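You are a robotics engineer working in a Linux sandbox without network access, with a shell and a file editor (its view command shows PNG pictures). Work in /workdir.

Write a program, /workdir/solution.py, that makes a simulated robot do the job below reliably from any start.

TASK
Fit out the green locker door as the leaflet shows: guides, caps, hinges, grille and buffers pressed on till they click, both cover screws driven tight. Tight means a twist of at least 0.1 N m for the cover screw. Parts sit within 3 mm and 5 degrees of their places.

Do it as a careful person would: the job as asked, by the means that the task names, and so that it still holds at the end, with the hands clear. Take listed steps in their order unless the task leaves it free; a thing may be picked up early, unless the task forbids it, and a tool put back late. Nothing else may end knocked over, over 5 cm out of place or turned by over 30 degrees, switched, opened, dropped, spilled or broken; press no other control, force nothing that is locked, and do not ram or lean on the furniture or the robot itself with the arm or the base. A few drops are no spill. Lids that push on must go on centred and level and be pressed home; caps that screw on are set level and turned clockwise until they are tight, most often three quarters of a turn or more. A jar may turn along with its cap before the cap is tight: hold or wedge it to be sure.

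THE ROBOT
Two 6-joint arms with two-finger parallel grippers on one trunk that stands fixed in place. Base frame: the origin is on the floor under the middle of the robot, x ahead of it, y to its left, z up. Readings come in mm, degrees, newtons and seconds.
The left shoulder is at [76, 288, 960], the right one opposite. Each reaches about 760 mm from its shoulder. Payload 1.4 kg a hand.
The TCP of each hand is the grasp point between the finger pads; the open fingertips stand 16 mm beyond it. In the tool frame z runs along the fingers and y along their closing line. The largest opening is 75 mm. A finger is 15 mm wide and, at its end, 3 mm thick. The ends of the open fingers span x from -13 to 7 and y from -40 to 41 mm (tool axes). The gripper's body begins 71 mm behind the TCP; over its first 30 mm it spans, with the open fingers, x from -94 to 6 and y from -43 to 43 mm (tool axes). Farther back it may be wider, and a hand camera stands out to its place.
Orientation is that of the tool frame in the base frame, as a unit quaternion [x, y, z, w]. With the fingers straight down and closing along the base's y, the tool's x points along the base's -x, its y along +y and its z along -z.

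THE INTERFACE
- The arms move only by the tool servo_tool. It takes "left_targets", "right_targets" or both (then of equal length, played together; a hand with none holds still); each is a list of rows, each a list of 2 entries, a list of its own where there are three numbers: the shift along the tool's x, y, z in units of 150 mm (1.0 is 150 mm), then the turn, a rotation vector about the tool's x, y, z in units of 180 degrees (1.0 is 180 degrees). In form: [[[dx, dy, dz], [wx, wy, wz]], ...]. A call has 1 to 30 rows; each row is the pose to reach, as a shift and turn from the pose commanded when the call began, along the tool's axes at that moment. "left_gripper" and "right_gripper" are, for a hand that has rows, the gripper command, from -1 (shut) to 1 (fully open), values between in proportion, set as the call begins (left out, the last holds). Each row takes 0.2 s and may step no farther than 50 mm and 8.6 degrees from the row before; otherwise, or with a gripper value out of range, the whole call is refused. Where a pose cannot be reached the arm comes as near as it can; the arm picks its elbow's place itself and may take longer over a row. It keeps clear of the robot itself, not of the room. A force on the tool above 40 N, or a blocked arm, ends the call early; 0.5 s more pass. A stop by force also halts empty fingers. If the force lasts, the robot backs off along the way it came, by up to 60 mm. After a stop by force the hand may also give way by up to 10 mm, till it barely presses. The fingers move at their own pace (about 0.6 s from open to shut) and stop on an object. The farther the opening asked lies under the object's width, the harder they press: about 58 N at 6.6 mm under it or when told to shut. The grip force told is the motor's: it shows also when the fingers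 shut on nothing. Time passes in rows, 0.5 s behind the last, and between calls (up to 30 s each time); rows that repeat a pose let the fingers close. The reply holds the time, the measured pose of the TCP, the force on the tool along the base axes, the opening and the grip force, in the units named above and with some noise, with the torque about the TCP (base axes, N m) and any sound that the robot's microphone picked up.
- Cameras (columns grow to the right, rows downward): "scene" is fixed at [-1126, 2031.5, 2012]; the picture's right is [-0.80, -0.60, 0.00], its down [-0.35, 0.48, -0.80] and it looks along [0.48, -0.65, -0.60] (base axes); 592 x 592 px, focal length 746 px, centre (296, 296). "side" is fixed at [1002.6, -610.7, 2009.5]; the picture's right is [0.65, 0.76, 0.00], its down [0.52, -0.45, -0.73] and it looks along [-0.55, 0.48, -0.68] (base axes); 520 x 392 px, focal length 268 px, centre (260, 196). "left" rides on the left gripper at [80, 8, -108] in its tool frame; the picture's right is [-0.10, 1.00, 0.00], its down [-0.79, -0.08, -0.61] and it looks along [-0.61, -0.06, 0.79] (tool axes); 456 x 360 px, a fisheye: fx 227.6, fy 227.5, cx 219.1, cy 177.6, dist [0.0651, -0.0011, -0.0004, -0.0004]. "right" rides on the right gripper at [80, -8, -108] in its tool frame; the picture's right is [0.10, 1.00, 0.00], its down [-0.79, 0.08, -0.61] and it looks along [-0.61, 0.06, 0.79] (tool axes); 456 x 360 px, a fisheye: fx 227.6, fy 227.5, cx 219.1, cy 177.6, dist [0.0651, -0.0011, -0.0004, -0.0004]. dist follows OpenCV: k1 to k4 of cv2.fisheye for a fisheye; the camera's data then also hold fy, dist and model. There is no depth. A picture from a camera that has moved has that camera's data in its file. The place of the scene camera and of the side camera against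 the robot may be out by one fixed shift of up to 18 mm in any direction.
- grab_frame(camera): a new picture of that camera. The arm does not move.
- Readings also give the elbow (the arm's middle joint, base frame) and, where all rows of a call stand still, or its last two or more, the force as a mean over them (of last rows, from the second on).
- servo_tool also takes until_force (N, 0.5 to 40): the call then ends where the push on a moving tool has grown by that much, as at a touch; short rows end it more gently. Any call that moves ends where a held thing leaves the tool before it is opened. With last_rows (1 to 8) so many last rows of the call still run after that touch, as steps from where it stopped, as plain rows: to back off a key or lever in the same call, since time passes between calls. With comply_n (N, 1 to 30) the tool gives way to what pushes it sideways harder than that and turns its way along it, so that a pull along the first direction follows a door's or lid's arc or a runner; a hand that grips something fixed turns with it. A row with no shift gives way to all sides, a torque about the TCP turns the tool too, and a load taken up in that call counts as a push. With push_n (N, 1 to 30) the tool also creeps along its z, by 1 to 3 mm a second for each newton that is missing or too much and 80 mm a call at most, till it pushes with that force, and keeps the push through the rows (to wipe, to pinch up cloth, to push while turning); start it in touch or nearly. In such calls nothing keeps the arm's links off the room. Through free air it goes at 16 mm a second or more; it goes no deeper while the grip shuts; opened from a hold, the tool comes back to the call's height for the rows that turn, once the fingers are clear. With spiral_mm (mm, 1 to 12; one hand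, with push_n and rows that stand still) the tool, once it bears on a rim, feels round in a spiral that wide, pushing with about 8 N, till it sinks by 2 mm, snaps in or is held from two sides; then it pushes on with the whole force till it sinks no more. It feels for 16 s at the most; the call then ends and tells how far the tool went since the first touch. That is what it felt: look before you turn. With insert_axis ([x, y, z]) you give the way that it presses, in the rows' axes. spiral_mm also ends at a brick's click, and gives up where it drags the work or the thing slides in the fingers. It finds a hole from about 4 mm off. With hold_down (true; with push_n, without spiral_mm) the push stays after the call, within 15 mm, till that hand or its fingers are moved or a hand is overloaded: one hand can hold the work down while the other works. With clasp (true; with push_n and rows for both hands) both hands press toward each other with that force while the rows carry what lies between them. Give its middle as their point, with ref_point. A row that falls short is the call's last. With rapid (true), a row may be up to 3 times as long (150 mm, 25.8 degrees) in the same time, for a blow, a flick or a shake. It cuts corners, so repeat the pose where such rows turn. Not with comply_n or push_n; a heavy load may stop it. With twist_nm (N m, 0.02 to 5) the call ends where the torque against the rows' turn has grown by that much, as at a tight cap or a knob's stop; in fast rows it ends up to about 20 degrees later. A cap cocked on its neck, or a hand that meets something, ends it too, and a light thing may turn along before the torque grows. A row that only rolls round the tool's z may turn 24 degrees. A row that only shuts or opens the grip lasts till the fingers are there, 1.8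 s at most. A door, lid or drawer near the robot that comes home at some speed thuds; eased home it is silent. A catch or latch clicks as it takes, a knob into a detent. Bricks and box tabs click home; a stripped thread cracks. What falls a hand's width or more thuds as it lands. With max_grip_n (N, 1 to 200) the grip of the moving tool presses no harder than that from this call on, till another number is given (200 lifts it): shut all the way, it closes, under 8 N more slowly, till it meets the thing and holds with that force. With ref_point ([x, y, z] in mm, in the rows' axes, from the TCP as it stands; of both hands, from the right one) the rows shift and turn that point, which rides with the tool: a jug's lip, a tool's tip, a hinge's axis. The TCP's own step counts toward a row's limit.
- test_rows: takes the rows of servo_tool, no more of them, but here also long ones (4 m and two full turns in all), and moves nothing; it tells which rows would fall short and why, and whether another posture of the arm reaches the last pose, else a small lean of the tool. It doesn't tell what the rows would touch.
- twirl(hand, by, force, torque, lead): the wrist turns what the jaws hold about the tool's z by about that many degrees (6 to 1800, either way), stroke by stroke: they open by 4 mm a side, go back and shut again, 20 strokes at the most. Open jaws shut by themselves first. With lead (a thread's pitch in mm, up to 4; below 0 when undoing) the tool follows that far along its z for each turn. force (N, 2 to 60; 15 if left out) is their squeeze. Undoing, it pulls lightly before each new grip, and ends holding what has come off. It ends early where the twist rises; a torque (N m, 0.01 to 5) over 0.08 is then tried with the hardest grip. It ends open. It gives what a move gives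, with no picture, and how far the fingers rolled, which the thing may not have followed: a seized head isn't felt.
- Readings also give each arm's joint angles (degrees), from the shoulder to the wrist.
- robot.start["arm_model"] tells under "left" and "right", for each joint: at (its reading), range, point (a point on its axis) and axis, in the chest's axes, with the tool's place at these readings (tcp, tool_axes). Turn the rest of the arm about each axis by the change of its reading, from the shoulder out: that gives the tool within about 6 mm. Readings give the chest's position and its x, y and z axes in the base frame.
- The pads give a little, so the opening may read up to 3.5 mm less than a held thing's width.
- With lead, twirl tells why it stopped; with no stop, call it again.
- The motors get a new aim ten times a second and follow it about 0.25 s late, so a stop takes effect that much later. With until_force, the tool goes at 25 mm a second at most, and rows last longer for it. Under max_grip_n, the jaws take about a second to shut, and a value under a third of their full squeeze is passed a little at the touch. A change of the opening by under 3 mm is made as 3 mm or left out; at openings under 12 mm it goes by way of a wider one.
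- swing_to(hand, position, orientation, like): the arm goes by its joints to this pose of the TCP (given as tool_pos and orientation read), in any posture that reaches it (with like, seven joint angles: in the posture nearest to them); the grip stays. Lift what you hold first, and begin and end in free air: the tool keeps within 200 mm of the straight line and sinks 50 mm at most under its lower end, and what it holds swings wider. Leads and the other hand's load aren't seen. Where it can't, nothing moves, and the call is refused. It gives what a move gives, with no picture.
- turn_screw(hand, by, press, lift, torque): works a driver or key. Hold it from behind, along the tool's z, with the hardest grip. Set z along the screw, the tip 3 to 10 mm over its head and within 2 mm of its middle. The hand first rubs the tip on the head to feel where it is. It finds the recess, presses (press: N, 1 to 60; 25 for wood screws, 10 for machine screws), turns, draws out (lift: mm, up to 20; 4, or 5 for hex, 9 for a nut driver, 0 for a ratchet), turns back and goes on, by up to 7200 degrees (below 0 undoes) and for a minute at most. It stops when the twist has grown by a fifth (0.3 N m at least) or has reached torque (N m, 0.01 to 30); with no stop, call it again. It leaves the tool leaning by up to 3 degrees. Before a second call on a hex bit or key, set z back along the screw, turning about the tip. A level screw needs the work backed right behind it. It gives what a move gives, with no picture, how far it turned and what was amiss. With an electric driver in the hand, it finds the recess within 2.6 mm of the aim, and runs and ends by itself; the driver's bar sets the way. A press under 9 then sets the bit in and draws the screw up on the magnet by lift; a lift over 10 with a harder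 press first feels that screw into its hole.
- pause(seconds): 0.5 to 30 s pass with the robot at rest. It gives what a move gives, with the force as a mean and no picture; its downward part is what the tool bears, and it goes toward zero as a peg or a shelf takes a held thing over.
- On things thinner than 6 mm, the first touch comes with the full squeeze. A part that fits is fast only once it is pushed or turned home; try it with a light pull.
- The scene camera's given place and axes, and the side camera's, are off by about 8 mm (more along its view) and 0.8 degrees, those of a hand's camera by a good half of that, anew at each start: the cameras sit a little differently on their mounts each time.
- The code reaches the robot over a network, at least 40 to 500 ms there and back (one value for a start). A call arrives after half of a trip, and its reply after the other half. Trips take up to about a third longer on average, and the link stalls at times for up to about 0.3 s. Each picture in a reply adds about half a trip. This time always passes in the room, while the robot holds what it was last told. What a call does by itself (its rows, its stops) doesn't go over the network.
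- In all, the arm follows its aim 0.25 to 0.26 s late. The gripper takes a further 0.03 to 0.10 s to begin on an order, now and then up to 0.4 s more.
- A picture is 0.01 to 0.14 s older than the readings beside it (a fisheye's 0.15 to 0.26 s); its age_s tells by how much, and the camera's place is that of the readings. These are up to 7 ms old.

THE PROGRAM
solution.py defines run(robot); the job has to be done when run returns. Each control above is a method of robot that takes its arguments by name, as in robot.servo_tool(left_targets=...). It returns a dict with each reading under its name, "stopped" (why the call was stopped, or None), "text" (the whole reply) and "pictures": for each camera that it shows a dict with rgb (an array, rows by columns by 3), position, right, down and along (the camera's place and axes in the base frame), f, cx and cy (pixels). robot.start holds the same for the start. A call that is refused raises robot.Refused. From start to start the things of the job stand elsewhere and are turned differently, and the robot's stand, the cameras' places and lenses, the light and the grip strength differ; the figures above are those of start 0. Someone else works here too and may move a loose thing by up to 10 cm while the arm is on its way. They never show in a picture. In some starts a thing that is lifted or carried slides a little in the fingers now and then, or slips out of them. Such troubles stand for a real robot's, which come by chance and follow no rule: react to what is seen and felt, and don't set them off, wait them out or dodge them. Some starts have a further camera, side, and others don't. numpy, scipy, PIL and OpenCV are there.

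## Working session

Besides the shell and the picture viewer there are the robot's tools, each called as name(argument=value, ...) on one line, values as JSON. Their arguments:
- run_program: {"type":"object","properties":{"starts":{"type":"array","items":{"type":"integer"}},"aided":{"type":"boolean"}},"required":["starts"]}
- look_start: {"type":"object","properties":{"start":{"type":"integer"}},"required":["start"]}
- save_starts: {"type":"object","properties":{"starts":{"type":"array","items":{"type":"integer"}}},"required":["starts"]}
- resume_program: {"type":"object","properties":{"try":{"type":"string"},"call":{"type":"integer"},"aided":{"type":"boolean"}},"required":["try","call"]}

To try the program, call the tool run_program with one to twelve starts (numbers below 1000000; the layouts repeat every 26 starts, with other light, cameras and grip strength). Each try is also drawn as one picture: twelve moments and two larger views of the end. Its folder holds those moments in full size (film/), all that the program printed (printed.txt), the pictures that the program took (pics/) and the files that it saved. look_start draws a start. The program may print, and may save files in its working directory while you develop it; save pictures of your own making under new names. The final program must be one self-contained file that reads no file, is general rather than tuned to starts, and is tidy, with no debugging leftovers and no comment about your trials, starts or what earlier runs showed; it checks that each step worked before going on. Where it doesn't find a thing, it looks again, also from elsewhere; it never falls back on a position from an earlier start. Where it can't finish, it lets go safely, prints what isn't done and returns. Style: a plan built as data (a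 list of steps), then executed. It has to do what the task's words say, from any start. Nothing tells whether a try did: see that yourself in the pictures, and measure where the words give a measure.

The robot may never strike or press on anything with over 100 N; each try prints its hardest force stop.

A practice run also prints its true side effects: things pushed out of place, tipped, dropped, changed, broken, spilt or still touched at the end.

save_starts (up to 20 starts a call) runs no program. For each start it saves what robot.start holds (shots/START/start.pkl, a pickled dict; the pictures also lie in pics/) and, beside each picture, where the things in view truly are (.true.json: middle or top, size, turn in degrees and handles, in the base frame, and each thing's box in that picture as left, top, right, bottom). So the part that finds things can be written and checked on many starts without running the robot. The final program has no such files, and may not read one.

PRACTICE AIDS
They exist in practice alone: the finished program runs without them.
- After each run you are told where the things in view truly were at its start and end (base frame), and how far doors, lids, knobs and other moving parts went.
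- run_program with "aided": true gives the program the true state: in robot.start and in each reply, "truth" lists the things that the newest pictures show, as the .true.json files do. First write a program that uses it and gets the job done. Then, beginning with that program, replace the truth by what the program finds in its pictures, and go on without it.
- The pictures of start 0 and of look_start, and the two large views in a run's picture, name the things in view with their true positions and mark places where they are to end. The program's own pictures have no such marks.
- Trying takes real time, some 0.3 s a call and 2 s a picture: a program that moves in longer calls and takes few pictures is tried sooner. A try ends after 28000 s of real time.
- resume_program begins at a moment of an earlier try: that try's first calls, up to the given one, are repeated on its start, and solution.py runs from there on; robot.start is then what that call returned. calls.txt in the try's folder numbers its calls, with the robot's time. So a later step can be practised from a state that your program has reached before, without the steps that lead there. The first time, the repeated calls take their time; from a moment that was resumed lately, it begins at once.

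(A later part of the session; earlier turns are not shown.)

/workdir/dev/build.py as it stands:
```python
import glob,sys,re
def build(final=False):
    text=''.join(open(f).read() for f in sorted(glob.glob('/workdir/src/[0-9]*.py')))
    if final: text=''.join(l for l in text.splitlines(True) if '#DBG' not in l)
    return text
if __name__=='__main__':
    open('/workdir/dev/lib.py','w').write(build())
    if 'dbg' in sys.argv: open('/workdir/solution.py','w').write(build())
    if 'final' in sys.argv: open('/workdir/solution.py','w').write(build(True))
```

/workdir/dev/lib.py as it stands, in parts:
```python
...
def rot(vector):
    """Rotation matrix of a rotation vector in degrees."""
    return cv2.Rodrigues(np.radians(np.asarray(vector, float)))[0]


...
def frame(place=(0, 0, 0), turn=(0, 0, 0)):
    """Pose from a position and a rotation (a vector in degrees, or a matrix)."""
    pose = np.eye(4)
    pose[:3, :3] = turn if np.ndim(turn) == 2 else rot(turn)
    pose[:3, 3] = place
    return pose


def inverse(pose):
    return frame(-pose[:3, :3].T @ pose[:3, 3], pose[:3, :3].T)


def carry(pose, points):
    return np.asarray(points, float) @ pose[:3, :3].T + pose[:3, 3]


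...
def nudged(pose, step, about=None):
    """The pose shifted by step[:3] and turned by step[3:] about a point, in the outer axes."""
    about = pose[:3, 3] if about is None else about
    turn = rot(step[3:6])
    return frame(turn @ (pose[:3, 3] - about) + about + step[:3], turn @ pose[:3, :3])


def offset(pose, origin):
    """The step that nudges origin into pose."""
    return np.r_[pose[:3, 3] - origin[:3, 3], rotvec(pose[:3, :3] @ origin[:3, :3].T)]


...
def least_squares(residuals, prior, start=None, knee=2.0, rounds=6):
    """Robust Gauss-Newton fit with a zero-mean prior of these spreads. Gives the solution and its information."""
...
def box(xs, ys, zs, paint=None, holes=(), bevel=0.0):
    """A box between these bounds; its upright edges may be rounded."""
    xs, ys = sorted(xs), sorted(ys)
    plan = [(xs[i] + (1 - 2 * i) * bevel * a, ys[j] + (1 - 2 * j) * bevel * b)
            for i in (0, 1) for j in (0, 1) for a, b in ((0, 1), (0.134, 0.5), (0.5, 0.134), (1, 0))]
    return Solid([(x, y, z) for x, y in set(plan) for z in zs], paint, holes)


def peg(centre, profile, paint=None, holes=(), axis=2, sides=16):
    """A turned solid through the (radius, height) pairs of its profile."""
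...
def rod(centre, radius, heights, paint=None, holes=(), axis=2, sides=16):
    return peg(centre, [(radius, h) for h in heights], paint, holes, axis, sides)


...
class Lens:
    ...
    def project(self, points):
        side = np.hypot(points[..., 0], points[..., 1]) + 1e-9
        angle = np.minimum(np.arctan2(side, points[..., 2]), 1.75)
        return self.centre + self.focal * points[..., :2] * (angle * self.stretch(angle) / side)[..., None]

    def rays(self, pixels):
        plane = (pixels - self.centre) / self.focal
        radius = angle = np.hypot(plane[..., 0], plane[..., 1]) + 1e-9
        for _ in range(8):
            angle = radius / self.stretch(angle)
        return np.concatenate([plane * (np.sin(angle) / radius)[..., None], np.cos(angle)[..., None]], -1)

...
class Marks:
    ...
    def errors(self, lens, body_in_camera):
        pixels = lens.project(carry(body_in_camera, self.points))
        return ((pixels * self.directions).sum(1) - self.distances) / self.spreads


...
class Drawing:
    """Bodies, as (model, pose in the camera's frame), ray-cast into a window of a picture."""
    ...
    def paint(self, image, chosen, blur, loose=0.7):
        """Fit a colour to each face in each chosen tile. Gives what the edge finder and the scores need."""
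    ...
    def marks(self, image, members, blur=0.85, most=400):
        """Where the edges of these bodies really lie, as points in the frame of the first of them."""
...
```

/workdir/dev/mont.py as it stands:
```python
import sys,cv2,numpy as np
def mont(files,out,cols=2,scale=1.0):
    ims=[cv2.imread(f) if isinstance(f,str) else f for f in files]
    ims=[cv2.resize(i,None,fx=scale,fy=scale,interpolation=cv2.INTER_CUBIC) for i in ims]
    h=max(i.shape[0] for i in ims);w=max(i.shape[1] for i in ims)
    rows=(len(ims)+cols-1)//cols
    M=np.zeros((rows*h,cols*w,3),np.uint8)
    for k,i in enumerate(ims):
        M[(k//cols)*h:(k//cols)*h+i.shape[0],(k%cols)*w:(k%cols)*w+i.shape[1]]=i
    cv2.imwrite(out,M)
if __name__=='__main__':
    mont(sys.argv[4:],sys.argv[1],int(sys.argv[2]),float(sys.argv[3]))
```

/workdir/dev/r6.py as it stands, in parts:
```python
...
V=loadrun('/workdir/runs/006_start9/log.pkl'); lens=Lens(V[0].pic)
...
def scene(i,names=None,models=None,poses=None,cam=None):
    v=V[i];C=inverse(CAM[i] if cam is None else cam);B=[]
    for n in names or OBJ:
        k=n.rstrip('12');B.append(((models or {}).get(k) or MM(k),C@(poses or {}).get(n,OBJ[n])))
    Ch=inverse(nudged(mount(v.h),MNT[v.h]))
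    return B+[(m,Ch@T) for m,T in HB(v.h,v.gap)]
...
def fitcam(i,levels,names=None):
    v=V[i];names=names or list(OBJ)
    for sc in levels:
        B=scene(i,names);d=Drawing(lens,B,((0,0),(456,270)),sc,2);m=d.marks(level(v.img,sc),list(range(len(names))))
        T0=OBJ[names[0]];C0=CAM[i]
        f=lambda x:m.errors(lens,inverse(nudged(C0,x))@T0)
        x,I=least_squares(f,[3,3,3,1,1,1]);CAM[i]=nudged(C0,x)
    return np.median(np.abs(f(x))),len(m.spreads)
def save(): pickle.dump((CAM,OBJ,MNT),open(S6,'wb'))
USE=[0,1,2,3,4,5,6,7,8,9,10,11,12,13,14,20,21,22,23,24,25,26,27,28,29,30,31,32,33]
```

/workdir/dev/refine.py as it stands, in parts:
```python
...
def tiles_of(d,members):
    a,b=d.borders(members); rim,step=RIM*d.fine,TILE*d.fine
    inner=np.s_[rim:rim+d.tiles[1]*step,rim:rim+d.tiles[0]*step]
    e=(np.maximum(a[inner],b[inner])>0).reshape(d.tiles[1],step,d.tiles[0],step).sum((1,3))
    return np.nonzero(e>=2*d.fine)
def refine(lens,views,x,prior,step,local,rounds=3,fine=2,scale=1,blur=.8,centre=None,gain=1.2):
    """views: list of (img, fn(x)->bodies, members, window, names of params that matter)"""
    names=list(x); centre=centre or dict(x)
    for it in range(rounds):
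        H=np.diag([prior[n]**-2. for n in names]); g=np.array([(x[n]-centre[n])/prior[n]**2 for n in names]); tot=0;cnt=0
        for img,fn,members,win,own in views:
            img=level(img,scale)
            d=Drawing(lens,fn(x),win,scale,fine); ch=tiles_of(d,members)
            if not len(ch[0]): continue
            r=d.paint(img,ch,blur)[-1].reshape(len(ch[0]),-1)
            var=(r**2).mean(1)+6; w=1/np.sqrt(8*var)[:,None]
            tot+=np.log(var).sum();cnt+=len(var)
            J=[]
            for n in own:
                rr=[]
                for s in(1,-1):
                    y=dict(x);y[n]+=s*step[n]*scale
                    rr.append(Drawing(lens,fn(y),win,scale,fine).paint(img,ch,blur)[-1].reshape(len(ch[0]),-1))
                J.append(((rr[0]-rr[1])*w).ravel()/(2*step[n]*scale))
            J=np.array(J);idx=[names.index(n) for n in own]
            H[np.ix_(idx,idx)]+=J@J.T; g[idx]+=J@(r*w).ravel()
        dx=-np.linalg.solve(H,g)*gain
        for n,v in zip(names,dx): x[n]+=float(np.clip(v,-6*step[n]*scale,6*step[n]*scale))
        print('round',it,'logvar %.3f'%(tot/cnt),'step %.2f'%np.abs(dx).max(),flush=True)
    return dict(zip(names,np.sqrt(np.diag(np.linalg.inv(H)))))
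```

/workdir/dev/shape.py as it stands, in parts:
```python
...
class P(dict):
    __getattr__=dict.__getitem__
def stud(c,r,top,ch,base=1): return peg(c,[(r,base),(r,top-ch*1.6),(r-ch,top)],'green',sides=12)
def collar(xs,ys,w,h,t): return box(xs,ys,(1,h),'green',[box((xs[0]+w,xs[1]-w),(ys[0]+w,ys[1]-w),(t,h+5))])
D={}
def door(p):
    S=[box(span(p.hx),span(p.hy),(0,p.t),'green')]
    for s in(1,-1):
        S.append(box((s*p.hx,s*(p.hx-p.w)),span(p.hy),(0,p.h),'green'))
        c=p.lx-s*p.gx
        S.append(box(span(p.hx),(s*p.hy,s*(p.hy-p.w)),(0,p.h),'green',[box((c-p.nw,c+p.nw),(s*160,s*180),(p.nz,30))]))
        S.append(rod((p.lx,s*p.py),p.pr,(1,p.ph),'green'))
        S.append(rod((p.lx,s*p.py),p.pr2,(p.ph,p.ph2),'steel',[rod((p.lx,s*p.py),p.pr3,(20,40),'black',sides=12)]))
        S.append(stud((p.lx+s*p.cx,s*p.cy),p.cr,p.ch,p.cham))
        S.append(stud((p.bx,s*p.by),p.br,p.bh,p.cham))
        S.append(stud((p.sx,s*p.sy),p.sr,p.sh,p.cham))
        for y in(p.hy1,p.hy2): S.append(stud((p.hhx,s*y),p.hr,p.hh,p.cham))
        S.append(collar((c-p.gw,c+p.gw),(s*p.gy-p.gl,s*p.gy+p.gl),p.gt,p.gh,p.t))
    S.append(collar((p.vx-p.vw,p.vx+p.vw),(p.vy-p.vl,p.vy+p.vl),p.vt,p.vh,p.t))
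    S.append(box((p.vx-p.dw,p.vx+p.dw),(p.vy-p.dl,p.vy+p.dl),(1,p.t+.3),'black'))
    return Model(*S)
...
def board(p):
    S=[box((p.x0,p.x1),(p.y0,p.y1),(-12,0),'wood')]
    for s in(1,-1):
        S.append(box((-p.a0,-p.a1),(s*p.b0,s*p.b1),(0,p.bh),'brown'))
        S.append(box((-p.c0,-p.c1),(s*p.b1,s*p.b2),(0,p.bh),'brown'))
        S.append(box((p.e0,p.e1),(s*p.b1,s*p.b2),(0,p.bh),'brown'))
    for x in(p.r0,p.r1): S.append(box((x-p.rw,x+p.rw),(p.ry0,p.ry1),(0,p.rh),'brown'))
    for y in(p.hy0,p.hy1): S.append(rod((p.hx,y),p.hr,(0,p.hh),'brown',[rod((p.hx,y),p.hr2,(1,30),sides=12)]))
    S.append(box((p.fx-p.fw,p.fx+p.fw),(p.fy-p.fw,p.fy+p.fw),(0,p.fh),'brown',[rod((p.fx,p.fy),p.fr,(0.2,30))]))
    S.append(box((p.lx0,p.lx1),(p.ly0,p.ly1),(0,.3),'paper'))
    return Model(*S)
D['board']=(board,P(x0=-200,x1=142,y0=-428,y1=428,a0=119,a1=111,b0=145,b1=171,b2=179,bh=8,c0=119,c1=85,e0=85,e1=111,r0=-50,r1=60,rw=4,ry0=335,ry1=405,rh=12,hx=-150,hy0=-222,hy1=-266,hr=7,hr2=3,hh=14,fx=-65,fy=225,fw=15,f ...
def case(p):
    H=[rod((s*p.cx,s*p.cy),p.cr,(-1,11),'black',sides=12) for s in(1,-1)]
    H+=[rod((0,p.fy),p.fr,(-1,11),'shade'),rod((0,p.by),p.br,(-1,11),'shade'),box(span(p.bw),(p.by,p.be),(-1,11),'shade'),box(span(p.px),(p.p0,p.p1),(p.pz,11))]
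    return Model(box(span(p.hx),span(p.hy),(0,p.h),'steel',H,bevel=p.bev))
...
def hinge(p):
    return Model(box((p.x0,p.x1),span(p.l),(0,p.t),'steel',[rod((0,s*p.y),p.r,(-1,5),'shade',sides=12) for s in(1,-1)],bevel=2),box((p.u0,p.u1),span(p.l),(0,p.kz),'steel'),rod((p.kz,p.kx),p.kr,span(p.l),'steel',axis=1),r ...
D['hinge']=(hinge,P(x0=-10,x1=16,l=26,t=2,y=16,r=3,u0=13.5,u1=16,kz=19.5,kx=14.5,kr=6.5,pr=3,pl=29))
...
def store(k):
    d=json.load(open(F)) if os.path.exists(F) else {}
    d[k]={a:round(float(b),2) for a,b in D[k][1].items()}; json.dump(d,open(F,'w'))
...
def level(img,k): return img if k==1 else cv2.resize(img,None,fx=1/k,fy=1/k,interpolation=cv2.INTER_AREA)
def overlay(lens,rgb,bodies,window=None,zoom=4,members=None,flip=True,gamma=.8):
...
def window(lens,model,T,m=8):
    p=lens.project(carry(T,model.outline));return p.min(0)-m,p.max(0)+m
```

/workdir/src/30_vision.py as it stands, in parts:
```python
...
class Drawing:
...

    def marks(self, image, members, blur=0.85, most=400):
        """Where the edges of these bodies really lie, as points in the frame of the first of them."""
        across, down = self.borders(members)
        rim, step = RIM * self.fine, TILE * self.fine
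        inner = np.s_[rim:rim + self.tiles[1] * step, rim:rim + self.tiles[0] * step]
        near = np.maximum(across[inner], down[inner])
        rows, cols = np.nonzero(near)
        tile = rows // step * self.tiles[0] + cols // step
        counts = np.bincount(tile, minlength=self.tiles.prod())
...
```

View /workdir/v/a.png

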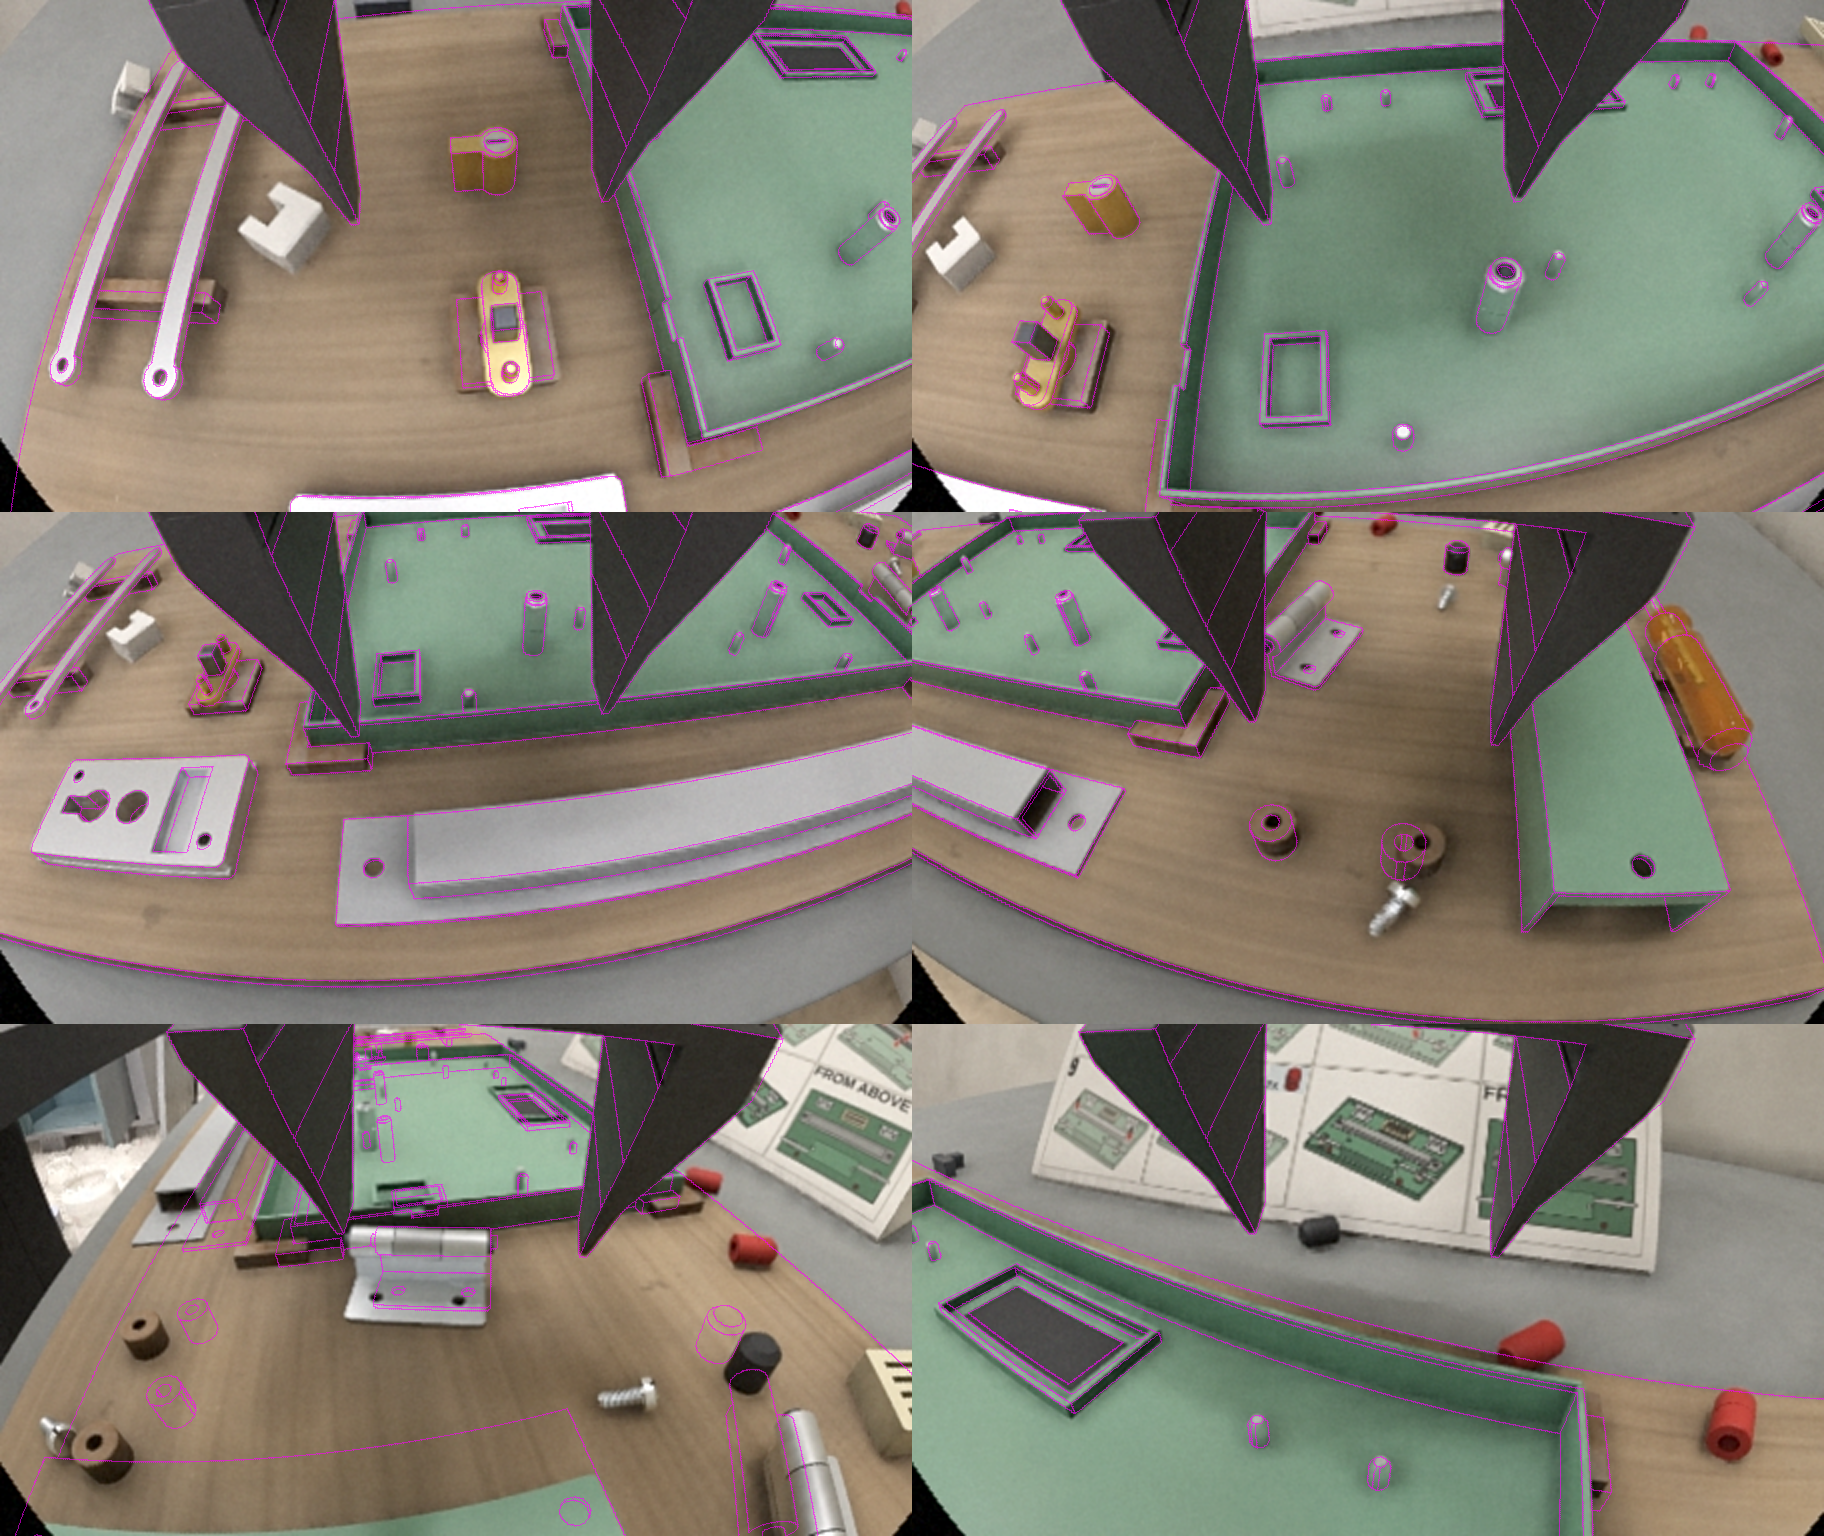

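```bash
cd /workdir && python - <<'EOF'
s=open('dev/refine.py').read()
a=s.index("        for img,fn,members,win,own in views:");b=s.index("        dx=-np.linalg.solve")
s=s[:a]+'''        global JOB; JOB=(lens,views,x,step,fine,scale,blur)
        import multiprocessing as mp
        with mp.get_context('fork').Pool(2) as pool: out=pool.map(one,range(len(views)),1)
        for o in out:
            if o is None: continue
            own,JJ,Jr,t,c=o;idx=[names.index(n) for n in own];tot+=t;cnt+=c
            H[np.ix_(idx,idx)]+=JJ; g[idx]+=Jr
'''+s[b:]+'''
def one(k):
    lens,views,x,step,fine,scale,blur=JOB
    img,fn,members,win,own=views[k]
    img=level(img,scale)
    d=Drawing(lens,fn(x),win,scale,fine); ch=tiles_of(d,members)
    if not len(ch[0]): return None
    r=d.paint(img,ch,blur)[-1].reshape(len(ch[0]),-1)
    var=(r**2).mean(1)+6; w=1/np.sqrt(8*var)[:,None]
    J=[]
    for n in own:
        rr=[]
        for s in(1,-1):
            y=dict(x);y[n]+=s*step[n]*scale
            rr.append(Drawing(lens,fn(y),win,scale,fine).paint(img,ch,blur)[-1].reshape(len(ch[0]),-1))
        J.append(((rr[0]-rr[1])*w).ravel()/(2*step[n]*scale))
    J=np.array(J,float)
    return own,J@J.T,J@(r*w).ravel(),np.log(var).sum(),len(var)
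'''
s="import os\nos.environ['OMP_NUM_THREADS']=os.environ['OPENBLAS_NUM_THREADS']='1'\n"+s
open('dev/refine.py','w').write(s)
s=open('dev/shape.py').read()
s=s.replace("""        S.append(box((-p.a0,-p.a1),(s*p.b0,s*p.b1),(0,p.bh),'brown'))
        S.append(box((-p.c0,-p.c1),(s*p.b1,s*p.b2),(0,p.bh),'brown'))""","""        S.append(box((-p.a0,-p.a1),(s*p.b0,s*p.b1),(0,p.bh),'brown'))
        S.append(box((-p.a0,-p.c1),(s*p.b1,s*p.b2),(0,p.bh),'brown'))""").replace("hy1=-266","hy1=-272").replace("c0=119,","").replace("fw=15","fw=16")
open('dev/shape.py','w').write(s)
EOF
cat >> dev/r6.py <<'EOF'
def shapefit(kind,objs,pics,fixed=(),only=None,rounds=3,fine=3,scale=1,cams=False,free=(),sd=2,st=.3,gain=1.3,show=True):
    p=D[kind][1];N=[k for k in (only or p) if k not in fixed]
    x={k:p[k] for k in N};prior={k:sd for k in N};step={k:st for k in N}
    for o in objs:
        for a in free: x[o,a]=0.;prior[o,a]=2 if a<3 else 3;step[o,a]=.3 if a<3 else min(2,.3/MM(kind).radius*57*1.5)
    for i in pics if cams else ():
        for a in range(6): x[i,a]=0.;prior[i,a]=3 if a<3 else 1;step[i,a]=.35 if a<3 else .12
    mod=functools.lru_cache(400)(lambda vals:D[kind][0](P({**p,**dict(zip(N,vals))})))
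    vec=lambda x,k:np.array([x.get((k,a),0.) for a in range(6)])
    pose=lambda x,o:nudged(OBJ[o],vec(x,o),carry(OBJ[o],MM(kind).middle))
    def mk(i):
        return lambda x:scene(i,None,{kind:mod(tuple(x[k] for k in N))},{o:pose(x,o) for o in objs},nudged(CAM[i],vec(x,i)))
    views=[]
    for i in pics:
        if cams: views.append((V[i].img,mk(i),list(range(len(OBJ))),((0,0),(456,256)),N+[(i,a) for a in range(6)]));continue
        for o in objs:
            T=inverse(CAM[i])@OBJ[o];lo,hi=window(lens,MM(kind),T,6)
            c=carry(T,MM(kind).middle)
            if np.linalg.norm(c)<230+MM(kind).radius and c[2]>20 and (hi>20).all() and lo[0]<430 and lo[1]<230:
                views.append((V[i].img,mk(i),[list(OBJ).index(o)],(lo,np.minimum(hi,[456,260])),N+[(o,a) for a in free]))
    s=refine(lens,views,x,prior,step,None,rounds,fine,scale,gain=gain)
    for o in objs: OBJ[o]=pose(x,o)
    for i in pics if cams else (): CAM[i]=nudged(CAM[i],vec(x,i))
    p.update({k:x[k] for k in N});store(kind);MM.cache_clear();save()
    if show: print(kind,len(views),' '.join('%s=%.1f%s'%(k,x[k],'?' if s[k]>.3 else '') for k in N),*[vec(x,o) for o in objs if free])
def closeups(o,n=4,px=300):
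    k=o.rstrip('12');c=[]
    for i in USE:
        T=inverse(CAM[i])@OBJ[o];m=carry(T,MM(k).middle);u=lens.project(m)
        if m[2]>0 and 15<u[0]<440 and 10<u[1]<240:
            w=window(lens,MM(k),T,6);d=Drawing(lens,scene(i),w);c.append((-(d.owner[d.label]==list(OBJ).index(o)).sum(),i,w))
    out=[]
    for _,i,w in sorted(c,key=lambda c:c[0])[:n]:
        z=int(max(2,min(8,px//(w[1]-w[0]).max())))
        for mem in([],[list(OBJ).index(o)]):
            im=overlay(lens,V[i].img,scene(i),w,z,mem);f=px/max(im.shape[:2]);out.append(cv2.resize(im,None,fx=f,fy=f,interpolation=cv2.INTER_AREA))
    return out
EOF
cat > dev/s2.py <<'EOF'
from r6 import *
for i,j in((25,24),(26,23),(27,23),(28,29),(9,8),(10,11)):
    CAM[i]=nudged(V[i].cam,offset(CAM[j],V[j].cam))
    print(i,np.round(fitcam(i,(4,4,2,2,2,1,1)),1),offset(CAM[i],V[i].cam))
save()
t=time.time()
shapefit('door',['door'],[3,5,6,11,12,13,14,22,23,24,30,31,32,33],fixed=('t',),rounds=2,fine=2,cams=True,st=.4)
shapefit('board',['board'],[0,1,3,4,8,9,10,13,20,21,22,23,26,28,29,33],rounds=2,fine=2,cams=True,st=.5)
print(time.time()-t)
EOF
cd dev && python s2.py
```

```text
25 [  1.7 446. ] [ 8.    1.02  2.56 -0.28  1.53  1.53]
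26 [  1.7 393. ] [ 8.13 -5.31  3.57  0.6   2.11  1.96]
27 [  1.6 292. ] [ 5.22 -3.97  5.63  0.15  1.7   1.33]
28 [  2.4 159. ] [ 4.59 -6.32  1.29  0.17  1.02  2.33]
9 [  1.9 177. ] [-0.27  4.24 -4.79 -1.8  -1.16  1.34]
10 [  1.8 168. ] [-3.98 -5.53 -7.58  1.02 -4.28  1.71]
round 0 logvar 4.025 step 0.99
round 1 logvar 3.952 step 0.60
door 14 hx=109.7 hy=169.8 w=1.4 h=19.0 lx=-54.8 gx=15.1 nw=7.0 nz=14.0 py=68.0 pr=6.0 ph=31.5 pr2=5.0 ph2=33.6 pr3=3.0 cx=14.9 cy=39.9 cr=3.1 ch=14.9 cham=1.5 bx=-91.9 by=103.0 br=3.5 bh=12.7 sx=22.1 sy=142.2 sr=3.4 sh=17.4 hy1=92.1 hy2=124.2 hhx=76.9 hr=3.1 hh=10.8 gw=15.4 gy=135.0 gl=10.4 gt=1.7 gh=7.2 vx=77.3 vy=0.0 vw=19.7 vl=42.5 vt=2.0 vh=6.8 dw=12.0 dl=33.1
round 0 logvar 4.036 step 1.45
round 1 logvar 3.974 step 1.45
board 16 x0=-199.8 x1=140.9 y0=-428.9 y1=429.0 a0=119.5 a1=110.9 b0=145.9 b1=171.0 b2=179.8 bh=7.4 c1=86.8 e0=85.8 e1=113.8 r0=-49.9 r1=60.8 rw=4.3 ry0=334.7 ry1=406.4 rh=11.9 hx=-148.8 hy0=-221.8 hy1=-271.9 hr=7.7 hr2=3.2 hh=12.2 fx=-65.0 fy=224.9 fw=17.1 fh=6.5 fr=8.9 lx0=-196.2 lx1=-182.2 ly0=326.4 ly1=421.9
128.43158626556396
```

```bash
cd /workdir/dev && cat > s3.py <<'EOF'
from r6 import *
for i in (12,22):
  for k in range(2): fitcam(i,(1,))
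  d=Drawing(lens,scene(i),((0,0),(456,256)),1,4)
  for mem,nm in((list(range(len(OBJ))),'obj'),([len(OBJ)+1,len(OBJ)+2],'fing')):
    ch=tiles_of(d,mem)
    for g in(1,2.2):
        img=(255*(V[i].img/255)**g).astype(np.float32);o=[]
        for b in(.5,.65,.8,.95,1.1,1.3):
            r=d.paint(img,ch,b)[-1]
            seen=np.lib.stride_tricks.sliding_window_view(img,(8,8),(0,1))[d.low[1]+ch[0]*8,d.low[0]+ch[1]*8].reshape(len(r),3,-1).swapaxes(1,2)
            r=255*((seen/255)**(1/g)-(np.maximum(seen-r,0)/255)**(1/g))
            o.append(np.log((r**2).mean((1,2))+6).mean())
        print(i,nm,g,np.array(o))
print(V[12].img[150,150:165,1],V[12].img[200,112:130,1]);print(V[22].img[150,150:180,1])
mont([cv2.resize(V[12].img[100:190,100:200].astype(np.uint8)[::-1,::-1,::-1].copy(),None,fx=8,fy=8,interpolation=cv2.INTER_NEAREST),overlay(lens,V[12].img,scene(12),((100,100),(200,190)),8)],'/workdir/v/a.png',2,1)
EOF
python s3.py
```

```text
12 obj 1 [3.82 3.8  3.84 3.93 4.02 4.15]
12 obj 2.2 [3.89 3.94 4.04 4.15 4.27 4.41]
12 fing 1 [3.41 3.37 3.38 3.43 3.5  3.58]
12 fing 2.2 [3.42 3.44 3.52 3.61 3.71 3.82]
22 obj 1 [3.81 3.74 3.74 3.78 3.84 3.93]
22 obj 2.2 [3.96 3.95 3.98 4.03 4.08 4.15]
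22 fing 1 [3.13 3.1  3.15 3.23 3.32 3.42]
22 fing 2.2 [3.3  3.38 3.49 3.59 3.67 3.76]
[116. 113. 112. 113. 112. 110. 110. 109. 107. 109. 109. 109. 109. 109. 110.] [52. 50. 49. 45. 38. 34. 30. 31. 34. 35. 34. 32. 33. 35. 34. 33. 33. 32.]
[69. 72. 66. 50. 35. 29. 30. 30. 29. 34. 35. 33. 39. 41. 42. 44. 46. 62. 61. 58. 59. 59. 57. 60. 60. 61. 62. 60. 61. 61.]
```

View /workdir/v/a.png

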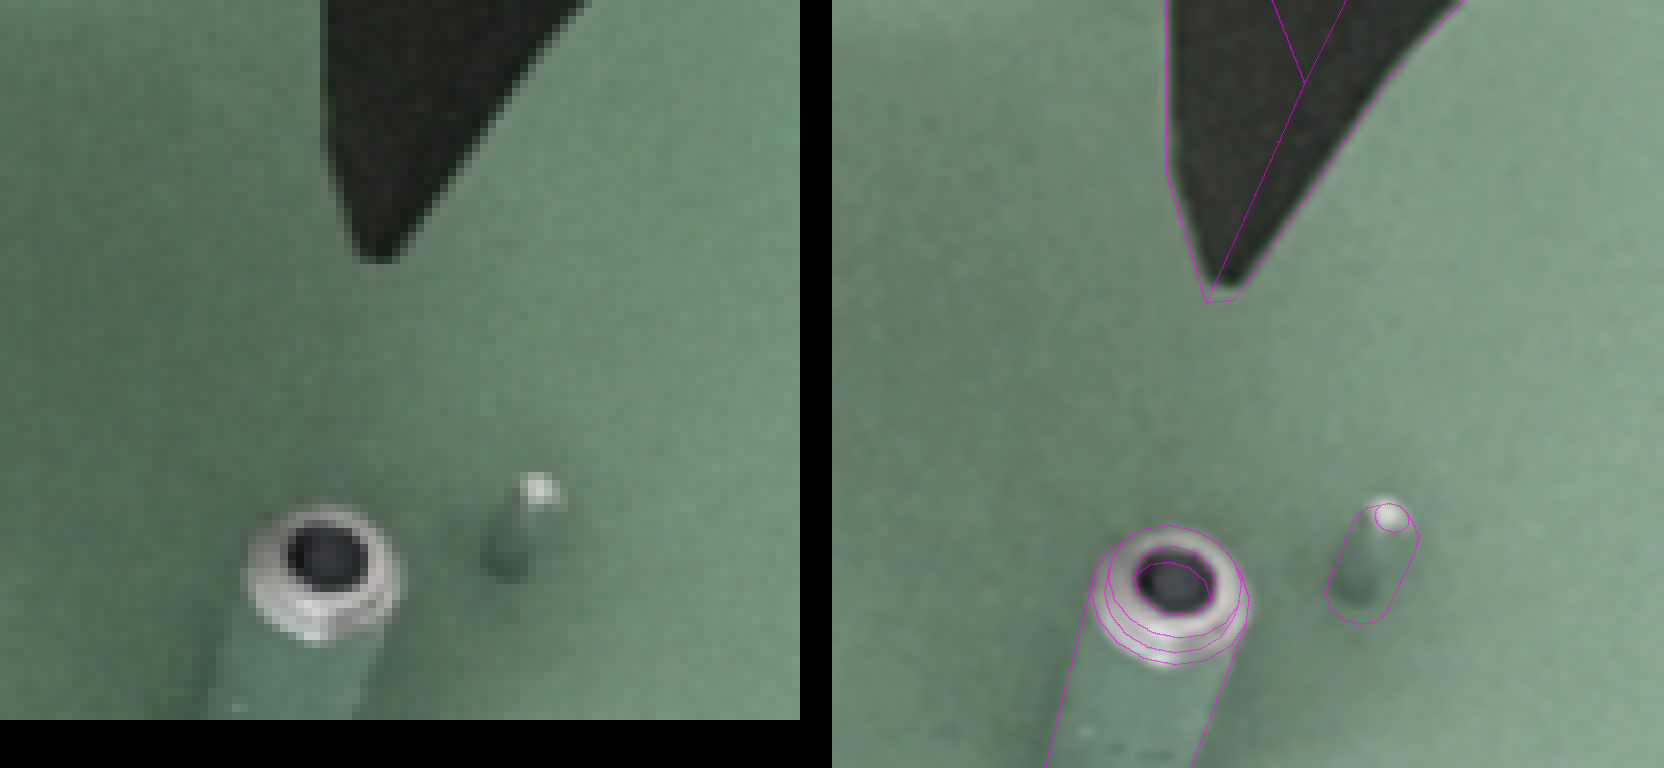

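```bash
cd /workdir/dev && python - <<'EOF'
s=open('shape.py').read()
s=s.replace("(r-ch,top)],'green',sides=12)","(r-ch,top)],'pin',sides=12)")
s=s.replace("""        S.append(rod((p.lx,s*p.py),p.pr,(1,p.ph),'green'))
        S.append(rod((p.lx,s*p.py),p.pr2,(p.ph,p.ph2),'steel',[rod((p.lx,s*p.py),p.pr3,(20,40),'black',sides=12)]))""","""        S.append(rod((p.lx,s*p.py),p.pr,(1,p.ph),'pin'))
        S.append(peg((p.lx,s*p.py),[(p.pr,p.ph),(p.pr2,p.ph2)],'steel',[rod((p.lx,s*p.py),p.pr3,(p.ph,40),'black',sides=12)]))""").replace("rod((p.lx,s*p.py),p.pr,(1,p.ph),'pin')","rod((p.lx,s*p.py),p.pr,(1,p.ph),'pin')")
open('shape.py','w').write(s)
s=open('refine.py').read().replace('blur=.8','blur=.68');open('refine.py','w').write(s)
EOF
sed -i 's/blur=0.85/blur=0.75/' ../src/30_vision.py && python build.py && cat > s4.py <<'EOF'
from r6 import *
D['door'][1].update(hx=110,hy=170,w=1.5,h=19,lx=-55,gx=15,py=68,pr=6,ph=31,pr2=4.8,ph2=34,pr3=3,cx=15,cy=40,cr=2.5,ch=15,cham=1,bx=-92,by=103,br=3,bh=13,sx=22,sy=142,sr=3,sh=17,hy1=92,hy2=124,hhx=77,hr=2.5,hh=11,gw=15.4,gy=135,gl=10.4,gt=1.8,gh=7,vx=77,vy=0,vw=19.6,vl=42.6,vt=2,vh=7,dw=12,dl=33)
store('door')
for i in USE: fitcam(i,(2,1,1))
save()
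ims=[]
for o in('case','barrel','follower','hinge1'): ims+=closeups(o,3)
mont(ims,'/workdir/v/a.png',6,1)
EOF
python s4.py
```

```text
(no output)
```

View /workdir/v/a.png

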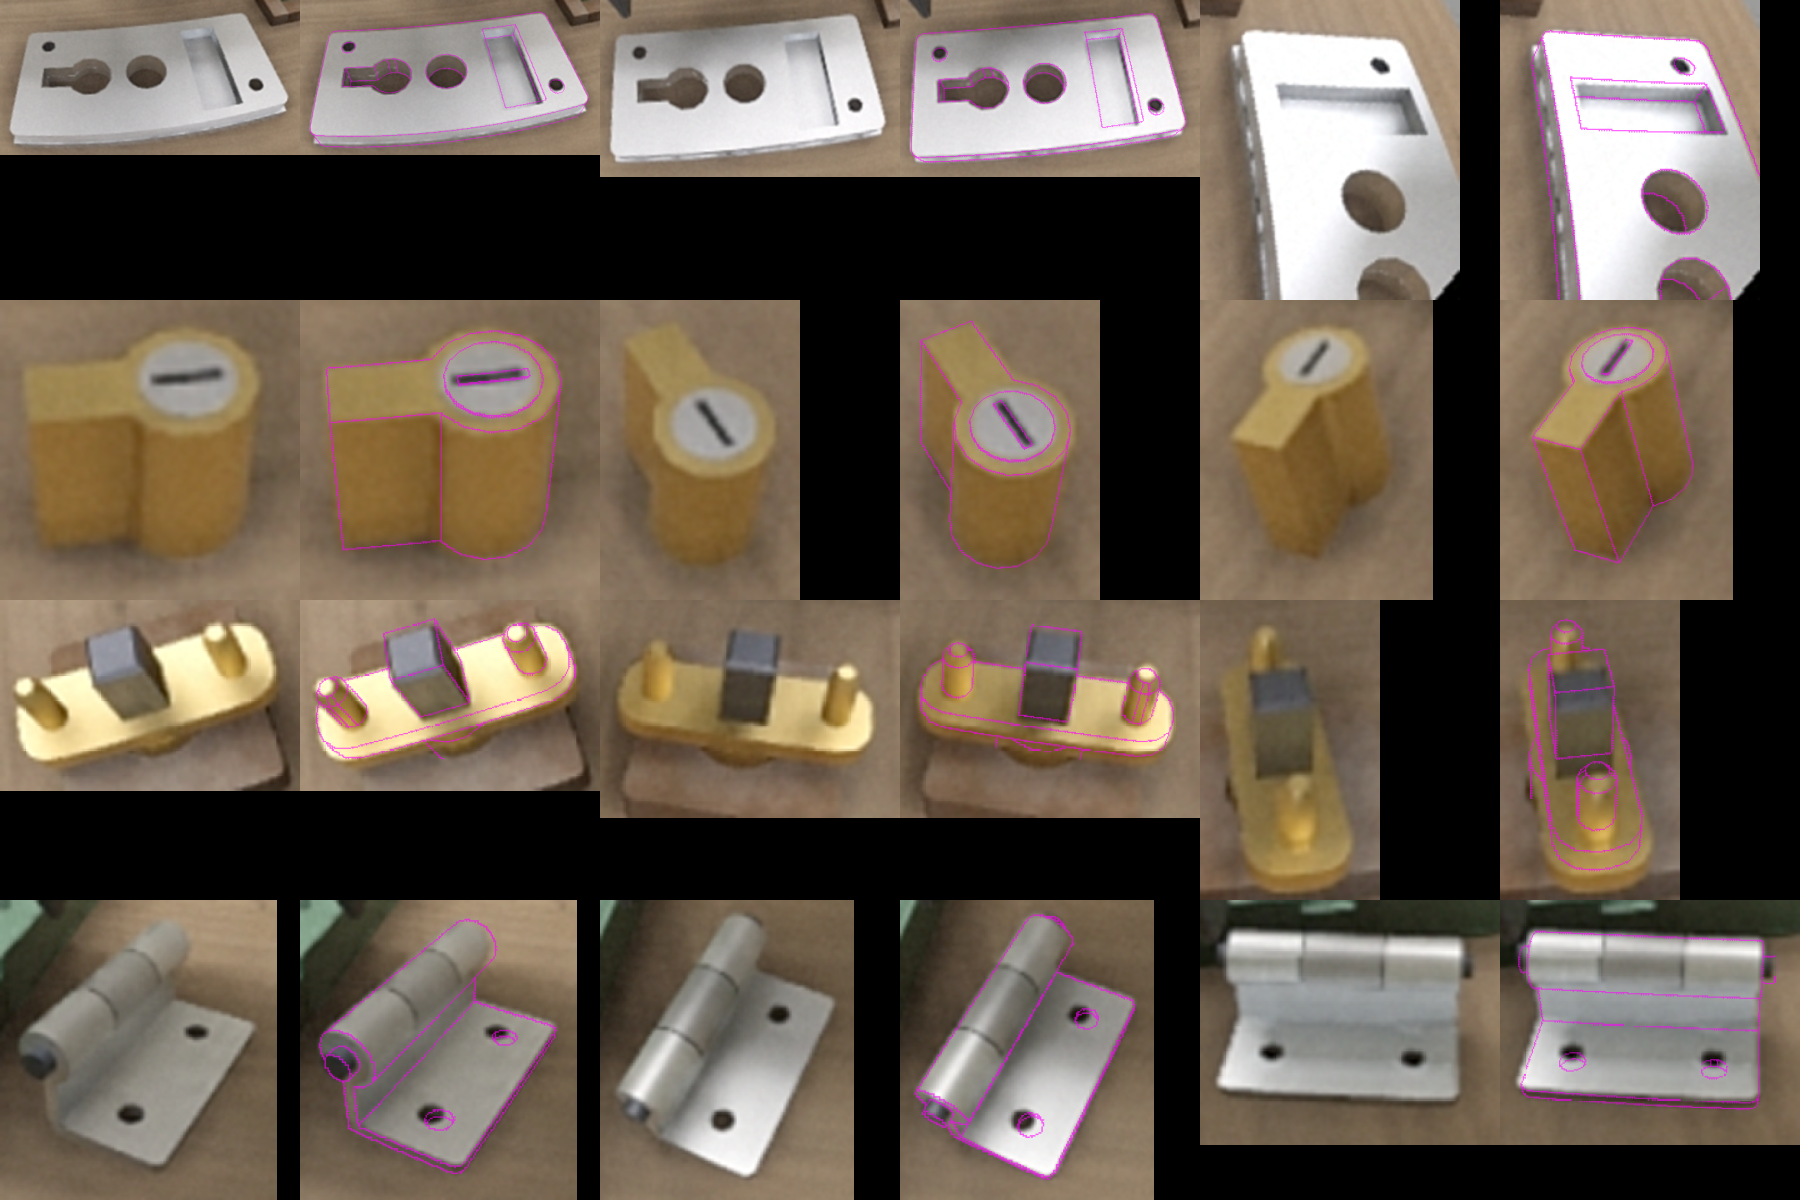

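```bash
cd /workdir/dev && python - <<'EOF'
s=open('shape.py').read()
s=s.replace("D={}\n","D={}\ndef dot(c,r,z): return rod(c,r,(z-.3,z+1),'black',sides=12)\n")
s=s.replace("H=[rod((s*p.cx,s*p.cy),p.cr,(-1,11),'black',sides=12) for s in(1,-1)]","H=[dot((s*p.cx,s*p.cy),p.cr,p.h) for s in(1,-1)]")
s=s.replace("[rod((0,s*p.y),p.r,(-1,5),'shade',sides=12) for s in(1,-1)],bevel=2)","[dot((0,s*p.y),p.r,p.t) for s in(1,-1)],bevel=2)")
open('shape.py','w').write(s)
EOF
cat > s5.py <<'EOF'
from r6 import *
def score(o,pics,T):
    k=o.rstrip('12');tot=0
    for i,w in pics:
        d=Drawing(lens,scene(i,poses={o:T}),w,1,1);ch=np.nonzero(np.ones(d.tiles[::-1]))
        tot+=np.log((d.paint(V[i].img,ch,.75)[-1]**2).mean((1,2))+6).sum()
    return tot
def fitobj(o,pics,T,levels,prior):
    k=o.rstrip('12');T0=T;c=carry(T0,MM(k).middle);x=np.zeros(6)
    for sc in levels:
        ms=[(i,Drawing(lens,scene(i,poses={o:T}),w,sc,2).marks(level(V[i].img,sc),[list(OBJ).index(o)])) for i,w in pics]
        x,_=least_squares(lambda x:np.concatenate([m.errors(lens,inverse(CAM[i])@nudged(T0,x,c)) for i,m in ms]),prior,x,rounds=3);T=nudged(T0,x,c)
    return T
def find(o,c,Rs,ids,prior=(2,2,.5,4,4,10)):
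    k=o.rstrip('12');m=MM(k);OBJ[o]=frame(c)
    pics=[]
    for i in ids:
        q=carry(inverse(CAM[i]),c);u=lens.project(q);r=m.radius/np.linalg.norm(q)*240+6;pics.append((i,(u-r,u+r)))
    H=[frame(c-R@m.middle,R) for R in Rs]
    H=sorted(H,key=lambda T:score(o,pics,T))[:5]
    H=[fitobj(o,pics,T,(2,2,1,1,1),prior) for T in H];sc=[score(o,pics,T) for T in H]
    OBJ[o]=T=H[np.argmin(sc)];print(o,np.array(sc),carry(T,m.middle),T[:3,2],T[:3,0])
lie=lambda bases:[rot([0,0,a])@rot(b) for b in bases for a in range(0,360,15)]
find('guide1',np.array([469,287,760.]),lie([(90,0,0)]),[3,4,5])
find('guide2',np.array([578,420,754.]),lie([(90,0,0),(0,90,0),(0,70,0),(70,0,0),(50,0,0)]),[9,10,3],(2,2,2,15,15,15))
find('bolt',np.array([652,257,747.]),lie([(90,0,0),(-90,0,0)]),[10,11])
find('buffer1',np.array([600,-245,759.]),lie([(90,0,0)]),[29,30,31,25])
find('buffer2',np.array([621,-177,759.]),lie([(90,0,0)]),[29,30,31])
find('screw1',np.array([315,-285,756.]),lie([(77,0,0)]),[22,33,21])
from cam import tri
c=lambda i:dict(V[i].pic,position=CAM[i][:3,3],right=CAM[i][:3,0],down=CAM[i][:3,1],along=CAM[i][:3,2])
def on(i,uv,z):
    r=CAM[i][:3,:3]@lens.rays(np.array(uv,float));return CAM[i][:3,3]+r*(z-CAM[i][2,3])/r[2]
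find('screw2',on(25,(456-628/2,256-(1394-1024)/2),757),lie([(77,0,0)]),[25,22,23,28])
find('cap2',on(31,(456-(1320-912)/2,256-(1231-1024)/2),748),lie([(90,0,0)]),[31,30])
g=on(29,(456-(1600-1415)/.62,250-(690-620)/.62),762);print(g)
find('grille',g,lie([(0,0,0)]),[29,30,28],(6,6,.5,3,3,10))
save()
ims=[]
for o in('guide1','guide2','bolt','buffer1','screw2','cap1','grille','cap2'): ims+=closeups(o,3,220)
mont(ims,'/workdir/v/a.png',6,1)
EOF
python s5.py
```

```text
guide1 [ 953.12 1023.14 1007.36 1005.74  955.19] [470.01 288.34 756.84] [0.55 0.84 0.02] [-0.84  0.55 -0.02]
guide2 [736.37 718.73 717.4  741.59 745.87] [573.03 419.73 755.67] [ 0.28 -0.67  0.68] [ 0.93  0.37 -0.02]
bolt [476.97 483.54 479.86 497.1  483.25] [652.7  257.43 747.65] [ 1.   -0.07 -0.04] [0.07 1.   0.  ]
buffer1 [711.1  707.07 713.82 727.84 734.82] [ 600.46 -244.88  758.57] [ 0.91 -0.42  0.01] [0.42 0.91 0.01]
buffer2 [500.01 505.18 510.53 502.69 515.08] [ 620.55 -176.92  759.32] [-0.78  0.63 -0.02] [-0.6  -0.75 -0.27]
screw1 [322.25 321.41 322.44 330.12 335.48] [ 315.63 -285.34  755.45] [ 0.84 -0.47  0.27] [0.49 0.87 0.  ]
screw2 [467.63 467.83 466.44 480.24 479.77] [ 498.92 -295.88  755.63] [ 0.98 -0.1   0.15] [0.09 0.99 0.07]
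cap2 [275.98 277.31 281.64 277.6  277.75] [696.17 -68.49 748.86] [ 0.72 -0.68  0.1 ] [0.68 0.73 0.03]
[ 606.9  -349.19  762.  ]
grille [2809.42 2809.42 2908.   2908.   2947.92] [ 610.23 -349.86  761.61] [-0.09 -0.08  0.99] [0.46 0.88 0.12]
```

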